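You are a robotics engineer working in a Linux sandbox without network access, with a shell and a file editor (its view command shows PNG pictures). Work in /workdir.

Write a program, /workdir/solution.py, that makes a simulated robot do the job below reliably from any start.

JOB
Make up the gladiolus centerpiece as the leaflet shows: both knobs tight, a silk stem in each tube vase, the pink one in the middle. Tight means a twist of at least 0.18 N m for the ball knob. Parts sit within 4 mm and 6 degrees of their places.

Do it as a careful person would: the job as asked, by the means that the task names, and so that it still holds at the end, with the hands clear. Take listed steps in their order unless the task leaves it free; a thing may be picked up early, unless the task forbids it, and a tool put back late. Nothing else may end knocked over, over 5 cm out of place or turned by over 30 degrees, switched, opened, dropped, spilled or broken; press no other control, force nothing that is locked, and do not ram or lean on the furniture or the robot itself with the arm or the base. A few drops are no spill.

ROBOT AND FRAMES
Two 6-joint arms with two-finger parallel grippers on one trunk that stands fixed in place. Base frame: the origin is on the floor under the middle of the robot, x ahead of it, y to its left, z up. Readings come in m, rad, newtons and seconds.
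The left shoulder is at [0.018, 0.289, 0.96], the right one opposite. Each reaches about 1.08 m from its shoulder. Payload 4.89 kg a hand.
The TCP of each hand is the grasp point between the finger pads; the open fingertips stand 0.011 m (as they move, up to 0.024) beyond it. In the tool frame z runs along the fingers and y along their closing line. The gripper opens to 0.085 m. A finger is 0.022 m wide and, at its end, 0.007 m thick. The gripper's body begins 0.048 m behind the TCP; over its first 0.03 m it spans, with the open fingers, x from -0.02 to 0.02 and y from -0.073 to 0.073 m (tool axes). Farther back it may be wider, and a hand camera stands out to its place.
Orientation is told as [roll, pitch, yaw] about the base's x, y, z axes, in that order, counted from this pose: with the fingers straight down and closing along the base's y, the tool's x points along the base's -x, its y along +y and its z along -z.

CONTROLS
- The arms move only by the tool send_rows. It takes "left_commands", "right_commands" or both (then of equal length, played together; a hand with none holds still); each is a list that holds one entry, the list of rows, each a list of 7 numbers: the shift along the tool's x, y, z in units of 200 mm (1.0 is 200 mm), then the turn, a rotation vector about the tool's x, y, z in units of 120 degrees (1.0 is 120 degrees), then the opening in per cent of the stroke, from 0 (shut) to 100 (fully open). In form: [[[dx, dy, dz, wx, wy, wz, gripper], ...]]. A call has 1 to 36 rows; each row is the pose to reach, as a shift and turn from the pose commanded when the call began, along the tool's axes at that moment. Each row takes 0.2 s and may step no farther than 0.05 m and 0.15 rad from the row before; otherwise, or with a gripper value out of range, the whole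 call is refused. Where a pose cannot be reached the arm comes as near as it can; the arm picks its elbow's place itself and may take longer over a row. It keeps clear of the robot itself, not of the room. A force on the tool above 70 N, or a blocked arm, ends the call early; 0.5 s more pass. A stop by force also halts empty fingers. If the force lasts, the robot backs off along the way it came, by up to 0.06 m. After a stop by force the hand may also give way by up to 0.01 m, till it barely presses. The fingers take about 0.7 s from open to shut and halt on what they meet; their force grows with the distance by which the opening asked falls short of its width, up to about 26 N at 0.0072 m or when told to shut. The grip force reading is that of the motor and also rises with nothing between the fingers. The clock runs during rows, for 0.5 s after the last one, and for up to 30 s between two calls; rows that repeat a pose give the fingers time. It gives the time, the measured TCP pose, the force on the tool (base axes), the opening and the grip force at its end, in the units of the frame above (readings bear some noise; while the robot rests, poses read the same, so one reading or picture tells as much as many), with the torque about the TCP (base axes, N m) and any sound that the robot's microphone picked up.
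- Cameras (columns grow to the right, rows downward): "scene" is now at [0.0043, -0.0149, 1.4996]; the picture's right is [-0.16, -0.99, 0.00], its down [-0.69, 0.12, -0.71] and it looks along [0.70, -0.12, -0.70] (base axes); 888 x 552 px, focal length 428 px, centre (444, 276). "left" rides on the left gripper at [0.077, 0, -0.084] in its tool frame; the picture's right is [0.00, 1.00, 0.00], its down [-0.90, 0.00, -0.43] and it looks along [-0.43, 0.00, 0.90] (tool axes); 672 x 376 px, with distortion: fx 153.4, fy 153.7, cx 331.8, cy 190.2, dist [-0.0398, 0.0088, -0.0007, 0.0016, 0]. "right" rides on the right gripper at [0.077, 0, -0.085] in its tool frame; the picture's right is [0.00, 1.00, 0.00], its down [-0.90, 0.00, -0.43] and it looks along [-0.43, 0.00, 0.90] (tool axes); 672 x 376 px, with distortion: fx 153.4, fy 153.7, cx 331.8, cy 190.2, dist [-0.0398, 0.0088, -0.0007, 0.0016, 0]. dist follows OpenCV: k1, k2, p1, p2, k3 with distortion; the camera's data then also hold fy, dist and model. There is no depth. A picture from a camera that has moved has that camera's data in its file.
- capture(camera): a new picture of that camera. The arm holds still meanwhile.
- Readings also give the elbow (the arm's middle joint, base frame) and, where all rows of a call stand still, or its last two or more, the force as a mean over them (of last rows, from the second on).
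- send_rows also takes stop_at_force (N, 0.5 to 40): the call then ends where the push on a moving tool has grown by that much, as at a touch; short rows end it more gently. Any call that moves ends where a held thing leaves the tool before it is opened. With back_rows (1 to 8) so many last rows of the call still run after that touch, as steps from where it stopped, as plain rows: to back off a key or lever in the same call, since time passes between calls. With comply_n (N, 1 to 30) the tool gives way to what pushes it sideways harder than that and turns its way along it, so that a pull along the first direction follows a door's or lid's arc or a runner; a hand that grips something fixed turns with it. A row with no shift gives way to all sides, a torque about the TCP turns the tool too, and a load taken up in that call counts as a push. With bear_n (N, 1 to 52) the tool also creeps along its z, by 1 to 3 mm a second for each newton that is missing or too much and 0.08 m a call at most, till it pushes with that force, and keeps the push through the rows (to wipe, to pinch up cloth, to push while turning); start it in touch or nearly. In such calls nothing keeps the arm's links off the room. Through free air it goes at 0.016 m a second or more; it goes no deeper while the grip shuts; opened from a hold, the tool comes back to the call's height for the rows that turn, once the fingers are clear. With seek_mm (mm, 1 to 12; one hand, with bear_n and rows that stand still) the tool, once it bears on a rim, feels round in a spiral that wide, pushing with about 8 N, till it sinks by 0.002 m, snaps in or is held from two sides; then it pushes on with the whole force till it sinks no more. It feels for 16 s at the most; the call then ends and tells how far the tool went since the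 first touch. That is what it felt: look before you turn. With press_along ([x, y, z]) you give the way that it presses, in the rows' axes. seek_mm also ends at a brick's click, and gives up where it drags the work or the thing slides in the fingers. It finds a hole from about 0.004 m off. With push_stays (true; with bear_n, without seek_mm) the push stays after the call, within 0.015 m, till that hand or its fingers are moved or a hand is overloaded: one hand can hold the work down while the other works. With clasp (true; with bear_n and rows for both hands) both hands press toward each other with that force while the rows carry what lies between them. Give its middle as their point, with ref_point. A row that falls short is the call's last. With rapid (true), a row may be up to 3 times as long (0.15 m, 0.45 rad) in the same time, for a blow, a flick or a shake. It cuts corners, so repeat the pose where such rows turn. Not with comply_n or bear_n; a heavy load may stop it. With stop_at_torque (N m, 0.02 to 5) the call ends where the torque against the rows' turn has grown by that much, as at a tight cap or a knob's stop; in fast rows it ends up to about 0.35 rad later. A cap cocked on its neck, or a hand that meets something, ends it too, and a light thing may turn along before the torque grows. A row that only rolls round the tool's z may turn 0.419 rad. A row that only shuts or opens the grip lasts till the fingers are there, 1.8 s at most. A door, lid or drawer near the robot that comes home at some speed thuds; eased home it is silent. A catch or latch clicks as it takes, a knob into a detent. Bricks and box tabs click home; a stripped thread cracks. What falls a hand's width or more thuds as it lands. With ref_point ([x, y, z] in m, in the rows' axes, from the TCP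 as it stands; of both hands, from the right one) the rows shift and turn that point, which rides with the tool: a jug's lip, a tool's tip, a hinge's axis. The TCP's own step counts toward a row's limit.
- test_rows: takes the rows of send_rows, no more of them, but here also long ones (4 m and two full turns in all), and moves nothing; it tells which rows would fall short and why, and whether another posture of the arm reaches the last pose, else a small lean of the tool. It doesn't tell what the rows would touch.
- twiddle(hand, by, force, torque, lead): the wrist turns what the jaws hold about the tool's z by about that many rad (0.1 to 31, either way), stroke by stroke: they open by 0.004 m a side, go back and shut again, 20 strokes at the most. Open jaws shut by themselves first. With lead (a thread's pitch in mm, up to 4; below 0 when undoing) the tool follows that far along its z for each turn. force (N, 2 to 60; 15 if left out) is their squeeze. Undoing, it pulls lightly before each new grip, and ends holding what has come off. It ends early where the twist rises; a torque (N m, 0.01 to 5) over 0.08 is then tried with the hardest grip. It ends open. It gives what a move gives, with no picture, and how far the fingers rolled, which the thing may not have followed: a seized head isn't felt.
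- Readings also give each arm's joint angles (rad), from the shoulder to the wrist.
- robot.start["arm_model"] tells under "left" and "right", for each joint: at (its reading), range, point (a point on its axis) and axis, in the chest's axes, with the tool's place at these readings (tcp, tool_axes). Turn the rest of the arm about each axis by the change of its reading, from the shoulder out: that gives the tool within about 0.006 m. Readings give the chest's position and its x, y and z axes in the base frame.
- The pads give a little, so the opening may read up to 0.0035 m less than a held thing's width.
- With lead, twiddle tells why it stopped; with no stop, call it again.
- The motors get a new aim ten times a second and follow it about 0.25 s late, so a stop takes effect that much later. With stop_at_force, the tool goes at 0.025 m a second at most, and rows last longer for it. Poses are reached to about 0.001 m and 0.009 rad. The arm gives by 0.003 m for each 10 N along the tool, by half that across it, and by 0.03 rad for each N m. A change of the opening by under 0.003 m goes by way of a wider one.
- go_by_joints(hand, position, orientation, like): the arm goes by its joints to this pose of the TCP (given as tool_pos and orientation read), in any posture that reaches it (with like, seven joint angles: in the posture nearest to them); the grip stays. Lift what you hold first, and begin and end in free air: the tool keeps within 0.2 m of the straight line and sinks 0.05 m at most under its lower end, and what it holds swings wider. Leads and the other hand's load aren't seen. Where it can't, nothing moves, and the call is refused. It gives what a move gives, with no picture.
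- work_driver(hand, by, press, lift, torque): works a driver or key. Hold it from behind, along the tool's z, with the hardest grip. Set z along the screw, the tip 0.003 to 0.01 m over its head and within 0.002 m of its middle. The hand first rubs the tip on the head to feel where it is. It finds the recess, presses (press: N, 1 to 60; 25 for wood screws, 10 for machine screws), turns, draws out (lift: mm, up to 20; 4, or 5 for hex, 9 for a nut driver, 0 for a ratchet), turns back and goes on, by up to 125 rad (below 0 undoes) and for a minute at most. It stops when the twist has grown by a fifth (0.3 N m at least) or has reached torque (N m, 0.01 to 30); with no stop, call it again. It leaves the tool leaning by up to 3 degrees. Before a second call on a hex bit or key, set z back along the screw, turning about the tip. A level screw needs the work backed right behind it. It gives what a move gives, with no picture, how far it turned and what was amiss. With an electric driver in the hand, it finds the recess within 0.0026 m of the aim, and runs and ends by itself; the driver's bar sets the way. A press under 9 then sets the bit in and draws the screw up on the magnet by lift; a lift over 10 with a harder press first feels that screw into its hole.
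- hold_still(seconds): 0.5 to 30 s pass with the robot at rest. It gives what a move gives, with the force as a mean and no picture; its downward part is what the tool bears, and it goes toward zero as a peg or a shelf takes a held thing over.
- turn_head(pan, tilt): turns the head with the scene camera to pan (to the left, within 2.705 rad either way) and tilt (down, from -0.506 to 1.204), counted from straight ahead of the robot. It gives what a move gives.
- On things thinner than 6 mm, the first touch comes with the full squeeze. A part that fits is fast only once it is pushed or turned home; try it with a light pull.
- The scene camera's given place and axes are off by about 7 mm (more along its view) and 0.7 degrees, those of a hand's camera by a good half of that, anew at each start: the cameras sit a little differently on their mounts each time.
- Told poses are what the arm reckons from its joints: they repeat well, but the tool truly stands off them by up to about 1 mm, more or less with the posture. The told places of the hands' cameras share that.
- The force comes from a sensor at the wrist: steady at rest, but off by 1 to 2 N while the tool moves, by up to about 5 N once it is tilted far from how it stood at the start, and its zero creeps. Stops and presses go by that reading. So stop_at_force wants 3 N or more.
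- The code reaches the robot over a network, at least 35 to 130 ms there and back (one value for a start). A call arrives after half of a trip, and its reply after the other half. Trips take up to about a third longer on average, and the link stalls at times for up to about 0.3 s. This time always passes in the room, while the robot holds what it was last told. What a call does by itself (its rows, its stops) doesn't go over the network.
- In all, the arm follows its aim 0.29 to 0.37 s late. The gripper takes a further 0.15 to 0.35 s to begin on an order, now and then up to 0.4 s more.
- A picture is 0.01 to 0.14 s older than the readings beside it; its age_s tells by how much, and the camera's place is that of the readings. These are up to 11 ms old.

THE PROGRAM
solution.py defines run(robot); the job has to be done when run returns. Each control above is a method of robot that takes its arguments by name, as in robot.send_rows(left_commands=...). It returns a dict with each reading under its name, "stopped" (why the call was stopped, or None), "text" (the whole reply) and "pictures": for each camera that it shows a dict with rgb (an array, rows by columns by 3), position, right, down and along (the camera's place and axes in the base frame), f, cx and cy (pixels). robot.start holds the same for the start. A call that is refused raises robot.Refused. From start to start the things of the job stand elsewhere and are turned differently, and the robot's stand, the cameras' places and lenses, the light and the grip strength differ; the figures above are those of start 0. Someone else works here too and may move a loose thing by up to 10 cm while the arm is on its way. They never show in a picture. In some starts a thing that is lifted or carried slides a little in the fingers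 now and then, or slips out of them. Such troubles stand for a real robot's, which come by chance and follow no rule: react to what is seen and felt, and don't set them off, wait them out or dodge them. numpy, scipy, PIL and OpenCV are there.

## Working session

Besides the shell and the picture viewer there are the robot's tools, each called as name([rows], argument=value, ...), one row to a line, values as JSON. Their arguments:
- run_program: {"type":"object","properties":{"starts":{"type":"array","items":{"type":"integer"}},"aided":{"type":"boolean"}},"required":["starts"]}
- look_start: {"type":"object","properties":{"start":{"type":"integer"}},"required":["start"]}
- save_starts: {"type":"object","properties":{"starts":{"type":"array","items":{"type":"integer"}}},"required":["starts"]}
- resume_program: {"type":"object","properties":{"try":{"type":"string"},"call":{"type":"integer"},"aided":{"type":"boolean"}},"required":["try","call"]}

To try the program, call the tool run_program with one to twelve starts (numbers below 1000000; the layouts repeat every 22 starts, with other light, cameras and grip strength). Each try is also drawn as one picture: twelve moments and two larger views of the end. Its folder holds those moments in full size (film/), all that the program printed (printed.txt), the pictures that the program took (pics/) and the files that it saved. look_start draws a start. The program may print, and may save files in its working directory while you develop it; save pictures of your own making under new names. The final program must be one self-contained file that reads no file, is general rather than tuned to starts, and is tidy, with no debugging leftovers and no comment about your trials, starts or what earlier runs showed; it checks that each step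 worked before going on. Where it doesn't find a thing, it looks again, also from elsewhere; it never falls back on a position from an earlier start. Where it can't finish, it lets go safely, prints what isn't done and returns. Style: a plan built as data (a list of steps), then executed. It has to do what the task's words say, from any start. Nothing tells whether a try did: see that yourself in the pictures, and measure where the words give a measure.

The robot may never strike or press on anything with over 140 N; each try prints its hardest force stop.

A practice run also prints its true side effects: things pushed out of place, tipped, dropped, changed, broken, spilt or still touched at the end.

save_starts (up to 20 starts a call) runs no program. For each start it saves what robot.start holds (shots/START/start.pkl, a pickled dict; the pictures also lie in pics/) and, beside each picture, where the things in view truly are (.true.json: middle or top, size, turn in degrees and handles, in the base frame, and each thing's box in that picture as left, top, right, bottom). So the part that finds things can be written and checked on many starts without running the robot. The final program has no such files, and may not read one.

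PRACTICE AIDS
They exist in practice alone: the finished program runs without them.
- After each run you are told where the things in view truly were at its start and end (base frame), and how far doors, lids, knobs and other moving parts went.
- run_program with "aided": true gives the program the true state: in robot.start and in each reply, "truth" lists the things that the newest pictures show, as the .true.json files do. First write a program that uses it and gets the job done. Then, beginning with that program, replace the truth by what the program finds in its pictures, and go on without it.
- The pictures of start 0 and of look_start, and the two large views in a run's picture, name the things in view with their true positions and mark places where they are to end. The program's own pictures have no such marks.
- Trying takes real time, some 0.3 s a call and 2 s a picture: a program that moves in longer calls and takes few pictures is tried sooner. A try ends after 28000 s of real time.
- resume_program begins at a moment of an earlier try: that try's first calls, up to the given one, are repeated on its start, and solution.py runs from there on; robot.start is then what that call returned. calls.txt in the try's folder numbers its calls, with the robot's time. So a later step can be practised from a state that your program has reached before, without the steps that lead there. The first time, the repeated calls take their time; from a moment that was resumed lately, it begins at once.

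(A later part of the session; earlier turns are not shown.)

View /workdir/v/t.png

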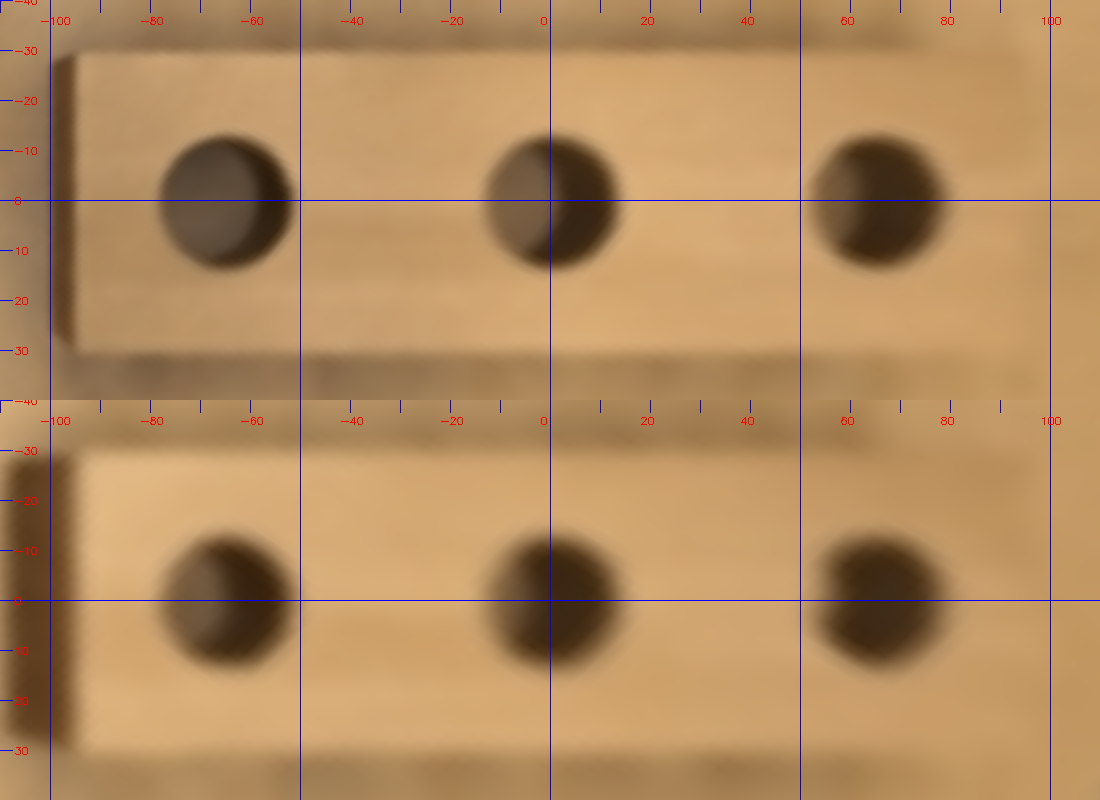

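```bash
cd /workdir && ls && wc -l src/* *.py && cat mk.sh
```

```text
dev.py
devcam.py
e1.py
e10.py
e11.py
e12.py
e13.py
e2.py
e3.py
e4.py
e5.py
e6.py
e7.py
e8.py
e9.py
mk.sh
pics
runs
shots
solution.py
src
start0
t1.py
t2.py
t3.py
t4.py
t5.py
t_list.py
truth.py
v
   99 src/a_head.py
   52 src/b_view.py
  190 src/c_fit.py
   22 src/d_hand.py
  109 src/e_arm.py
   26 src/explib.py
   27 src/z_exp.py
   36 dev.py
   25 devcam.py
   19 e1.py
    6 e10.py
   28 e11.py
   18 e12.py
   11 e13.py
   29 e2.py
    8 e3.py
   32 e4.py
   15 e5.py
   27 e6.py
   27 e7.py
   23 e8.py
   48 e9.py
  510 solution.py
   25 t1.py
   13 t2.py
   12 t3.py
   21 t4.py
   19 t5.py
   12 t_list.py
    7 truth.py
 1496 total
#!/bin/bash
cd /workdir; cat src/[a-e]_*.py src/z_exp.py $1 > solution.py
```

```bash
cd /workdir && cat src/a_head.py src/b_view.py src/c_fit.py
```

```text
"""Assembles the gladiolus centerpiece: rail, two knobs, three tube vases, three stems."""
import itertools
from dataclasses import dataclass, field

import cv2
import numpy as np
from scipy import ndimage
from scipy.spatial.transform import Rotation

# The bench and the parts, in metres.
TABLE = 0.74
BOARD_LENGTH = 0.27
BASE_WIDTH, BASE_TOP, SOCKET_DEPTH = 0.085, 0.026, 0.014
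RAIL_WIDTH, RAIL_THICKNESS = 0.046, 0.012
HOLDER_LENGTH, HOLDER_WIDTH, HOLDER_TOP, HOLDER_FLOOR, HOLDER_PITCH = 0.19, 0.06, 0.026, 0.006, 0.06
HOLES, HOLE_RADIUS = (-0.07, 0.0, 0.07), 0.013
POSTS, POST_RADIUS, COLLAR_RADIUS, STUD_RADIUS = (-0.118, 0.118), 0.005, 0.008, 0.003
COLLAR_TOP, STUD_TOP = 0.108, 0.128
RAIL_TOP = COLLAR_TOP + RAIL_THICKNESS
KNOB_RADIUS, KNOB_CENTRE = 0.013, 0.020
TUBE_RADIUS, TUBE_LENGTH = 0.0125, 0.145
STEM_RADIUS, STEM_LENGTH, STALK_LENGTH, BLOOM_RADIUS, STEM_REST = 0.0039, 0.358, 0.158, 0.034, 0.037

X, Y, Z = np.eye(3)
TOOL_DOWN = np.diag([-1.0, 1.0, -1.0])


class Failed(Exception):
    """A step did not work out."""


# ---------------------------------------------------------------- poses (4 x 4 matrices)

def pose(position=(0, 0, 0), axes=np.eye(3)):
    matrix = np.eye(4)
    matrix[:3, :3], matrix[:3, 3] = axes, position
    return matrix


def turn(vector):
    return Rotation.from_rotvec(np.asarray(vector, float)).as_matrix()


def turn_vector(axes):
    return Rotation.from_matrix(axes[:3, :3]).as_rotvec()


def flat(x, y, yaw=0.0, z=TABLE):
    return pose((x, y, z), turn(Z * yaw))


def nudge(six):
    """The pose for a shift and a rotation vector."""
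    return pose(six[:3], turn(six[3:]))


def shifted(frame, shift):
    return pose(frame[:3, 3] + shift, frame[:3, :3])


def inverse(frame):
    return pose(-frame[:3, :3].T @ frame[:3, 3], frame[:3, :3].T)


def tidy(frame):
    """The pose freed of rounding errors."""
    return pose(frame[:3, 3], Rotation.from_matrix(frame[:3, :3]).as_matrix())


def apply(frame, points):
    return np.asarray(points, float) @ frame[:3, :3].T + frame[:3, 3]


def yaw_of(frame):
    return np.arctan2(frame[1, 0], frame[0, 0])


def heading(angle):
    return np.array([np.cos(angle), np.sin(angle), 0.0])


def wrap(angle):
    return (angle + np.pi) % (2 * np.pi) - np.pi


def norm(vectors):
    return np.linalg.norm(vectors, axis=-1)


def unit(vectors):
    return vectors / np.maximum(norm(vectors), 1e-12)[..., None]


def along(origin, axis):
    """A pose at origin whose z is the given axis, turned as little as can be."""
    side = np.cross(Z, axis)
    return pose(origin, turn(unit(side) * np.arctan2(norm(side), axis[2])))


# ---------------------------------------------------------------- pictures

class View:
    """A picture with its camera. All views of one camera share `mount`, the error of its told place."""

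    def __init__(self, picture, mount):
        self.rgb = cv2.GaussianBlur(picture['rgb'].astype(np.float32), (0, 0), 0.6)
        axes = np.array([picture['right'], picture['down'], picture['along']], float).T
        self.told = pose(picture['position'], Rotation.from_matrix(axes).as_matrix())
        self.focal = np.array([picture['f'], picture.get('fy', picture['f'])])
        self.centre = np.array([picture['cx'], picture['cy']])
        self.lens = np.array(picture.get('dist', np.zeros(5)), float)
        self.mount = mount
        self.free = np.ones(self.rgb.shape[:2], np.float32)
        self.tool = None

    @property
    def frame(self):
        return self.told @ nudge(self.mount)

    @property
    def eye(self):
        return self.frame[:3, 3]

    def project(self, points):
        local = apply(inverse(self.frame), points)
        x, y = np.moveaxis(local[..., :2] / np.maximum(local[..., 2:], 1e-3), -1, 0)
        k1, k2, p1, p2, k3 = self.lens
        r = x * x + y * y
        gain = 1 + r * (k1 + r * (k2 + r * k3))
        bent = np.stack([x * gain + 2 * p1 * x * y + p2 * (r + 2 * x * x),
                         y * gain + 2 * p2 * x * y + p1 * (r + 2 * y * y)], -1)
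        return np.clip(bent * self.focal + self.centre, -3000, 3000)

    def sample(self, pixels, image=None):
        """The image's values at an array of pixels of any shape."""
        image = self.rgb if image is None else image
        spots = np.asarray(pixels, np.float32).reshape(-1, 2)
        padded = np.pad(spots, ((0, -len(spots) % 1024), (0, 0))).reshape(-1, 1024, 2)
        values = cv2.remap(image, padded, None, cv2.INTER_LINEAR).reshape((-1,) + image.shape[2:])
        return values[:len(spots)].reshape(np.shape(pixels)[:-1] + image.shape[2:])

    def shows(self, pixels):
        return self.sample(pixels, self.free) > 0.99

    def hide(self, points, margin=2):
        """Marks the hull of these points as hidden."""
        hull = cv2.convexHull(np.round(self.project(points)).astype(np.int32))
        cv2.fillConvexPoly(self.free, hull, 0)
        cv2.polylines(self.free, [hull], True, 0, 2 * margin + 1)


# ---------------------------------------------------------------- outlines of the parts
# An outline lists edge points in the part's frame: point (3), tangent (3), outward direction (3), kind.

RIM, WOOD, BRASS, GLASS, LEAF = range(5)


def edges(points, tangent, outward, kind):
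    return np.column_stack(np.broadcast_arrays(points, tangent, outward) + (np.full(len(points), kind),))


def ring(x, z, radius, count, kind=RIM):
    spokes = np.array([heading(a) for a in np.arange(count) * 2 * np.pi / count])
    return edges((x, 0, z) + radius * spokes, np.cross(Z, spokes), spokes, kind)


def board(length, width, top):
    lengthwise = np.linspace(-0.48, 0.48, 40)[:, None] * length * X
    crosswise = np.linspace(-0.42, 0.42, 10)[:, None] * width * Y
    return np.vstack([edges(lengthwise + (0, s * width / 2, top), X, s * Y, WOOD) for s in (-1, 1)]
                     + [edges(crosswise + (s * length / 2, 0, top), Y, s * X, WOOD) for s in (-1, 1)])


def cylinder(eye, x, low, high, radius, count, kind):
    """The two sides of a cylinder along z as they show from eye."""
    toward = (eye - (x, 0, 0)) * (1, 1, 0)
    if norm(toward) < 1.3 * radius:
        return np.zeros((0, 10))
    axis = (x, 0, 0) + np.linspace(low, high, count)[:, None] * Z
    spread = np.arccos(radius / norm(toward))
    spokes = [heading(np.arctan2(toward[1], toward[0]) + s * spread) for s in (-1, 1)]
    return np.vstack([edges(axis + radius * spoke, Z, spoke, kind) for spoke in spokes])


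def passes_near(eye, points, x, radius, low, high):
    """Which lines of sight to the points cross an upright cylinder."""
    heights = np.linspace(low, high, 24)[:, None]
    sight = points - eye
    share = (heights - eye[2]) / np.where(abs(sight[:, 2]) < 1e-6, 1e-6, sight[:, 2])
    crossing = eye[:2] + share[..., None] * sight[:, :2]
    return ((norm(crossing - (x, 0)) < radius) & (share > 0) & (share < 1)).any(0)


def base_outline(eye):
    top = np.vstack([board(BOARD_LENGTH, BASE_WIDTH, BASE_TOP)] + [ring(x, BASE_TOP, HOLE_RADIUS, 28) for x in HOLES])
    hidden = np.any([passes_near(eye, top[:, :3], x, 0.011, BASE_TOP, STUD_TOP) for x in POSTS], 0)
    posts = [cylinder(eye, x, BASE_TOP + 0.012, COLLAR_TOP - 0.014, POST_RADIUS, 12, BRASS) for x in POSTS]
    return np.vstack([top[~hidden]] + posts)


def rail_outline(eye):
    return np.vstack([board(BOARD_LENGTH, RAIL_WIDTH, RAIL_THICKNESS)]
                     + [ring(x, RAIL_THICKNESS, HOLE_RADIUS, 28) for x in HOLES]
                     + [ring(x, RAIL_THICKNESS, 0.0034, 12) for x in POSTS])


def knob_outline(eye):
    centre = KNOB_CENTRE * Z
    share = KNOB_RADIUS / norm(eye - centre)
    facing = along(centre, unit(eye - centre))
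    circle = ring(0, KNOB_RADIUS * share, KNOB_RADIUS * np.sqrt(1 - share ** 2), 36, BRASS)
    ball = edges(apply(facing, circle[:, :3]), circle[:, 3:6] @ facing[:3, :3].T, circle[:, 6:9] @ facing[:3, :3].T, BRASS)
    return ball[~passes_near(eye, eye + 2 * (ball[:, :3] - eye), 0, 0.009, 0, 0.01)]


def tube_outline(eye):
    foot, mouth = (ring(0, z, TUBE_RADIUS, 48, GLASS) for z in (0, TUBE_LENGTH))
    foot_near, mouth_near = (((eye - rim[:, :3]) * rim[:, 6:9]).sum(1) > 0 for rim in (foot, mouth))
    sides = cylinder(eye, 0, 0.004, TUBE_LENGTH - 0.004, TUBE_RADIUS, 24, GLASS)
    return np.vstack([sides, foot[foot_near], mouth[~mouth_near] if eye[2] > TUBE_LENGTH + 0.03 else mouth[:0]])


def stem_outline(eye):
    spokes = np.array([heading(np.arctan2(eye[1], eye[0]) + np.pi / 2) * s for s in np.linspace(-0.3, 0.3, 8)])
    foot = edges(STEM_RADIUS * spokes, unit(spokes[-1]), -Z, LEAF)
    return np.vstack([cylinder(eye, 0, 0.008, STALK_LENGTH - 0.01, STEM_RADIUS, 30, LEAF), foot])


# ---------------------------------------------------------------- fitting outlines to pictures

ON_TABLE, FREE = (0, 1, 5), (0, 1, 2, 3, 4, 5)


def edge_strength(colours, kinds):
    """How much each step of the inside-to-outside colour profiles looks like its kind of edge."""
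    red, green, blue = np.moveaxis(colours + 4, -1, 0)
    light = (red + green + blue) / 3
    level = light.max(axis=1, keepdims=True)
    brighter = np.gradient(light, axis=1) / level
    yellower = np.gradient((red - blue) / (red + blue), axis=1)
    redder = np.gradient(red, axis=1) / red.max(axis=1, keepdims=True)
    less_green = np.gradient((red - green) / (red + green), axis=1)
    change = np.sqrt((np.gradient(colours, axis=1) ** 2).mean(-1)) / level
    strengths = [brighter, np.hypot(change, 1.5 * yellower), np.hypot(change, yellower), redder, 2 * less_green]
    return np.choose(kinds[:, None].astype(int), strengths)


class Match:
    """The edges of one picture that lie within `reach` pixels of a part's outline."""

    def __init__(self, view, frame, outline, reach):
        model = outline(apply(inverse(frame), view.eye))
        points = model[:, :3]
        pixels, ahead, out = view.project(apply(frame, [points, points + 1e-4 * model[:, 3:6], points + 1e-4 * model[:, 6:9]]))
        normals = unit((ahead - pixels)[:, ::-1] * (1, -1))
        normals *= np.sign(((out - pixels) * normals).sum(1))[:, None]
        steps = np.arange(-reach - 1, reach + 1.01, 0.5)
        lines = pixels[:, None] + steps[:, None] * normals[:, None]
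        shown = view.shows(lines).all(1) if len(points) else np.zeros(0, bool)
        self.view, self.looked_for = view, int(shown.sum())
        if not self.looked_for:
            self.points, self.normals, self.pixels, self.weights = points[:0], normals[:0], pixels[:0], np.zeros(0)
            return
        strength = edge_strength(view.sample(lines[shown]), model[shown, 9])
        inner = strength[:, 1:-1]
        peaks = (inner > strength[:, :-2]) & (inner >= strength[:, 2:])
        liking = np.sqrt(np.maximum(inner, 0)) * np.exp(-0.5 * (steps[1:-1] / reach) ** 2)
        best = np.argmax(liking * peaks, 1)
        rows = np.arange(len(best))
        before, peak, after = (strength[rows, best + k] for k in range(3))
        offsets = steps[best + 1] + 0.25 * (before - after) / np.minimum(before - 2 * peak + after, -1e-9)
        found = peaks[rows, best] & (peak > 0.012)
        self.points, self.normals = points[shown][found], normals[shown][found]
        self.pixels = pixels[shown][found] + offsets[found, None] * self.normals
        self.weights = np.minimum(peak[found] / 0.04, 1.0)

    def misses(self, frame):
        return ((self.view.project(apply(frame, self.points)) - self.pixels) * self.normals).sum(1)


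@dataclass
class Fit:
    """A part's pose as fitted to some pictures. `freedom` maps pose coordinates to how far they may be off."""
    frame: np.ndarray
    outline: object
    views: list
    freedom: dict
    matches: list = field(default_factory=list)

    def misses(self, frame=None):
        return np.concatenate([m.misses(self.frame if frame is None else frame) for m in self.matches])

    @property
    def support(self):
        """How many edge points agree with the pose."""
        return int((abs(self.misses()) < 0.8).sum())

    @property
    def agreement(self):
        return self.support / max(sum(m.looked_for for m in self.matches), 1)


def adjust(fits, reaches, mounts=()):
    """Moves the fits' poses, and the given (mount, spread) pairs, till the outlines lie on the edges."""
    spreads = np.array([s for f in fits for s in f.freedom.values()] + [s for _, six in mounts for s in six])
    starts = [f.frame for f in fits]
    values = np.concatenate([np.zeros(len(spreads) - 6 * len(mounts))] + [mount for mount, _ in mounts])

    def place(vector):
        rest = iter(vector)
        for fit, start in zip(fits, starts):
            six = np.zeros(6)
            six[list(fit.freedom)] = [next(rest) for _ in fit.freedom]
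            fit.frame = start @ nudge(six)
        for mount, _ in mounts:
            mount[:] = [next(rest) for _ in mount]

    def misses(vector):
        place(vector)
        return np.concatenate([f.misses() for f in fits])

    for reach in reaches:
        for fit in fits:
            fit.matches = [Match(view, fit.frame, fit.outline, reach) for view in fit.views]
        trust = np.concatenate([m.weights for f in fits for m in f.matches])
        here = misses(values)
        slopes = np.column_stack([(misses(values + 1e-5 * step) - here) / 1e-5 for step in np.eye(len(values))])
        change = np.zeros(len(values))
        for scale in np.geomspace(reach, max(0.35, 0.15 * reach), 6):
            weighted = slopes.T * trust / (1 + ((here + slopes @ change) / scale) ** 2) ** 2
            change = -np.linalg.solve(weighted @ slopes + np.diag(spreads ** -2.0), weighted @ here + values / spreads ** 2)
        values = values + change
        place(values)
    return fits[0]


LOOSE = {0: 0.02, 1: 0.02, 5: 0.2}
HAND_MOUNT = (0.004,) * 3 + (0.007,) * 3
HEAD_MOUNT = (0.007,) * 3 + (0.012,) * 3
```

```bash
cd /workdir && cat src/d_hand.py src/e_arm.py src/z_exp.py dev.py truth.py
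```

```text
# ---------------------------------------------------------------- the hand's shape (tool frame)

def fingertip(width):
    """How far the fingertips stand beyond the TCP at this opening."""
    return 0.024 - 0.94 * (0.0568 - np.sqrt(0.057 ** 2 - (width / 2 - 0.005) ** 2))


def corners(xs, ys, zs):
    return np.array(list(itertools.product(xs, ys, zs)))


def hand_hulls(width):
    """Convex pieces that cover what the hand's own camera sees of it."""
    half, tip = width / 2, fingertip(width)
    hulls = [corners((-0.02, 0.02), (-0.04, 0.04), (-0.048, -0.07))]
    for side in (-1, 1):
        joint = corners((-0.018, 0.018), side * (half + np.array([-0.001, 0.03])), (tip - 0.04, tip - 0.056))
        hulls.append(corners((-0.011, 0.011), side * (half + np.array([0, 0.012])), (tip, tip - 0.045)))
        hulls.append(np.vstack([joint, corners((-0.02, 0.02), (side * 0.006, side * 0.073), (-0.075,))]))
    return hulls


# ---------------------------------------------------------------- arms

UPPER_ARM, FOREARM, WRIST_OFFSET, WRIST_LINK, TOOL_LENGTH = 0.425, 0.392, 0.134, 0.1, 0.242
STROKE = 0.085


def tool_axes(yaw=0.0, pitch=0.0, roll=0.0):
    """Fingers down and turned by yaw; then swung away from the camera's side by pitch and sideways by roll."""
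    return Rotation.from_euler('ZYX', [yaw, -pitch, roll]).as_matrix() @ TOOL_DOWN


def blend(start, end, count):
    """Evenly spaced poses on the shortest way from start (left out) to end."""
    shares = np.arange(1, count + 1)[:, None] / count
    frames = np.tile(start, (count, 1, 1))
    frames[:, :3, 3] += shares * (end - start)[:3, 3]
    frames[:, :3, :3] = start[:3, :3] @ turn(shares * turn_vector(inverse(start) @ end))
    return frames


def trace(waypoints, pace=0.04, swing=0.13):
    """The poses, one to a row, that lead from the first waypoint through the others."""
    legs = []
    for start, end in zip(waypoints, waypoints[1:]):
        size = max(norm((end - start)[:3, 3]) / pace, norm(turn_vector(inverse(start) @ end)) / swing)
        legs.append(blend(start, end, int(size) + 1))
    return np.concatenate(legs)


class Arm:
    """One arm with its hand and its camera."""

    def __init__(self, rig, side):
        self.rig, self.side = rig, side
        self.inward = 1 if side == 'right' else -1
        start = rig.robot.start
        self.root = np.add(start['arm_model'][side]['point'][0], start['chest position'])
        self.mount = np.zeros(6)
        self.camera = inverse(self.frame) @ View(start['pictures'][side], self.mount).told
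        self.opening = STROKE
        self.aim = self.frame

    def read(self, name):
        return self.rig.readings[f'{self.side}_{name}']

    @property
    def frame(self):
        return pose(self.read('tool_pos'), Rotation.from_euler('xyz', self.read('orientation')).as_matrix() @ TOOL_DOWN)

    @property
    def width(self):
        return self.read('grip_width')

    @property
    def force(self):
        return np.array(self.read('force'))

    def posture(self, frames):
        """For tool poses: how far they are inside the arm's range (m), the last joint, and elbow and wrist points."""
        tool_x, tool_z = frames[..., :3, 0], frames[..., :3, 2]
        wrist = frames[..., :3, 3] - TOOL_LENGTH * tool_z - self.root
        aside = np.arcsin(WRIST_OFFSET / np.maximum(norm(wrist[..., :2]), WRIST_OFFSET))
        azimuth = np.arctan2(wrist[..., 1], wrist[..., 0]) - self.inward * aside
        forward = np.stack([np.cos(azimuth), np.sin(azimuth), 0 * azimuth], -1)
        leftward = np.cross(Z, forward)
        link = np.cross(tool_z, leftward)
        squareness, link = norm(link), unit(link)
        knuckle = wrist - WRIST_LINK * link
        ahead, above = (knuckle * forward).sum(-1), knuckle[..., 2]
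        span = np.hypot(ahead, above)
        lift = np.arccos(np.clip((span ** 2 + UPPER_ARM ** 2 - FOREARM ** 2) / (2 * span * UPPER_ARM), -1, 1))
        lift = (lift + np.arctan2(above, ahead))[..., None]
        elbow = UPPER_ARM * (np.cos(lift) * forward + np.sin(lift) * Z)
        roll = np.arctan2((np.cross(tool_x, link) * tool_z).sum(-1), -(tool_x * link).sum(-1))
        slack = np.minimum.reduce([UPPER_ARM + FOREARM - 0.008 - span, span - 0.25, 0.2 * (2.95 - abs(roll)),
                                   0.2 * (squareness - 0.35), 0.2 * ((link * forward).sum(-1) + 0.2)])
        forearm_end = knuckle - self.inward * WRIST_OFFSET * leftward
        return slack, roll, np.stack([elbow, forearm_end, knuckle, wrist], -2) + self.root

    def send(self, frames, opening=None, **options):
        """Plays the poses as rows. Tells whether a force or torque stopped them."""
        self.opening = self.opening if opening is None else opening
        grip = float(np.clip(100 * self.opening / STROKE, 0, 100))
        for first in range(0, len(frames), 36):
            steps = inverse(self.aim) @ np.array(frames[first:first + 36])
            turns = Rotation.from_matrix(steps[:, :3, :3]).as_rotvec()
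            rows = np.column_stack([steps[:, :3, 3] / 0.2, turns / np.radians(120), np.full(len(steps), grip)])
            reply = self.rig.call('send_rows', **{f'{self.side}_commands': [rows.tolist()]}, **options)
            self.aim = tidy(frames[first + len(steps) - 1])
            if reply['stopped'] or 'out of reach' in reply['text'] or 'bear_n' in options:
                self.aim = self.frame
                return True
        return False

    def move(self, *waypoints, pace=0.04, swing=0.13, rest=1, **options):
        frames = list(trace([self.aim, *waypoints], pace, swing))
        return self.send(frames + frames[-1:] * rest, **options)

    def grip(self, opening):
        self.send([self.aim] * 2, opening)

    def look(self):
        view = View(self.rig.robot.capture(camera=self.side)['pictures'][self.side], self.mount)
        view.tool = view.told @ inverse(self.camera)
        for hull in hand_hulls(self.width):
            view.hide(apply(view.tool, hull), 4)
        return view


import pickle
class Rig:
    def __init__(s,robot):
        s.robot=robot; s.readings=dict(robot.start); s.verbose=True
        for side in ('left','right'):
            if side not in robot.start['pictures']: robot.start['pictures'][side]=robot.capture(camera=side)['pictures'][side]
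        s.L=Arm(s,'left'); s.R=Arm(s,'right')
    def call(s,name,**kw):
        o=getattr(s.robot,name)(**kw); s.readings.update(o)
        extra={k:v for k,v in o.items() if not any(k.startswith(p) for p in ('left_','right_','chest','head','text','pictures','time','truth','left joints','right joints','stopped in')) and v is not None}
        side=kw.get('hand') or ('left' if 'left_commands' in kw else 'right')
        if s.verbose: print(o['time'],name,side[0],o[side+'_tool_pos'],o[side+'_orientation'],'F',o[side+'_force'],'T',o[side+'_wrist_torque'],'w',o[side+'_grip_width'],str(extra)[:230] if extra else '')
        return o
def show(n,f): print('   ',n,np.round(f.frame[:3,3]*1000,2),np.round(Rotation.from_matrix(f.frame[:3,:3]).as_euler('xyz',degrees=True),2),f.support,round(f.agreement,2))
def servo(A,goal,n=3):
    for k in range(n):
        A.move(goal,pace=0.01,rest=2)
        d=inverse(goal)@A.frame
        if norm(d[:3,3])<0.0003 and norm(turn_vector(d))<0.002: break
def settle(A,goal,n=4):
    for k in range(n):
        A.move(goal,pace=0.01,rest=2)
        d=inverse(goal)@A.frame
        if norm(d[:3,3])<0.0005: break
        A.aim=blend(A.aim,A.frame,3)[1]
    return np.round(np.r_[d[:3,3],turn_vector(d)]*1000,1)
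MOUNT1=[0.00007,0.00136,0.0006,-0.00375,-0.0037,0.0051]
import glob,pickle,json
for f in sorted(glob.glob('/workdir/src/[a-y]_*.py')): exec(compile(open(f).read(),f,'exec'))
def toolpose(pic):
    v=View(pic,np.zeros(6)); return v
def draw(view,fits=(),k=3,crop=None):
    im=cv2.resize(np.clip(view.rgb*(0.6+0.4*view.free[...,None]),0,255).astype(np.uint8)[:,:,::-1],None,fx=k,fy=k,interpolation=cv2.INTER_CUBIC)
    for f in fits:
        for m in f.matches:
            if m.view is view:
                e=m.misses(f.frame)
                for p,q,d in zip(m.pixels,view.project(apply(f.frame,m.points)),e):
                    cv2.circle(im,tuple(np.round((q+.5)*k-.5).astype(int)),1,(255,0,0),-1)
                    cv2.circle(im,tuple(np.round((p+.5)*k-.5).astype(int)),1,(0,255,0) if abs(d)<.8 else (0,0,255),-1)
    if crop is not None: im=im[crop[1]*k:crop[3]*k,crop[0]*k:crop[2]*k]
    return im
def loadpic(path,mount=None,width=None,side='right'):
    d=json.load(open(path.replace('.png','.json'))); d['rgb']=cv2.imread(path)[:,:,::-1].copy()
    v=View(d,np.zeros(6) if mount is None else mount)
    if width is not None:
        cam=pose((0.077,0,-0.085),np.array([[0,1,0],[-.9026,0,-.4305],[-.4305,0,.9026]]).T)
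        v.tool=v.told@inverse(cam)
        for hull in hand_hulls(width): v.hide(apply(v.tool,hull),4)
    return v
MOUNT1=np.array([0.00007,0.00136,0.0006,-0.00375,-0.0037,0.0051])
def survey(s):
    d=pickle.load(open(glob.glob(f'/workdir/runs/02[45]_start{s}/survey.pkl')[0],'rb'))
    V=[]; T=[]
    for e in d['D']:
        v=View(e['pic'],np.zeros(6)); V.append(v)
        if e['cam']!='scene':
            cam=pose((0.077,0,-0.085),np.array([[0,1,0],[-.9026,0,-.4305],[-.4305,0,.9026]]).T)
            v.tool=v.told@inverse(cam)
            for hull in hand_hulls(e['width']): v.hide(apply(v.tool,hull),4)
        for t in (e['truth']['things'] if isinstance(e['truth'],dict) else e['truth']):
            if 'size' in t and not any(o['name']==t['name'] and o['centre']==t['centre'] for o in T): T.append(t)
    return V,T,d['start']
import json,glob,numpy as np
def truth(s):
    out=[]
    for f in sorted(glob.glob(f'/workdir/shots/{s}/pics/*.true.json')):
        for t in json.load(open(f))['things']:
            if not any(o['name']==t['name'] and o['centre']==t['centre'] for o in out): out.append(t)
    return out
```

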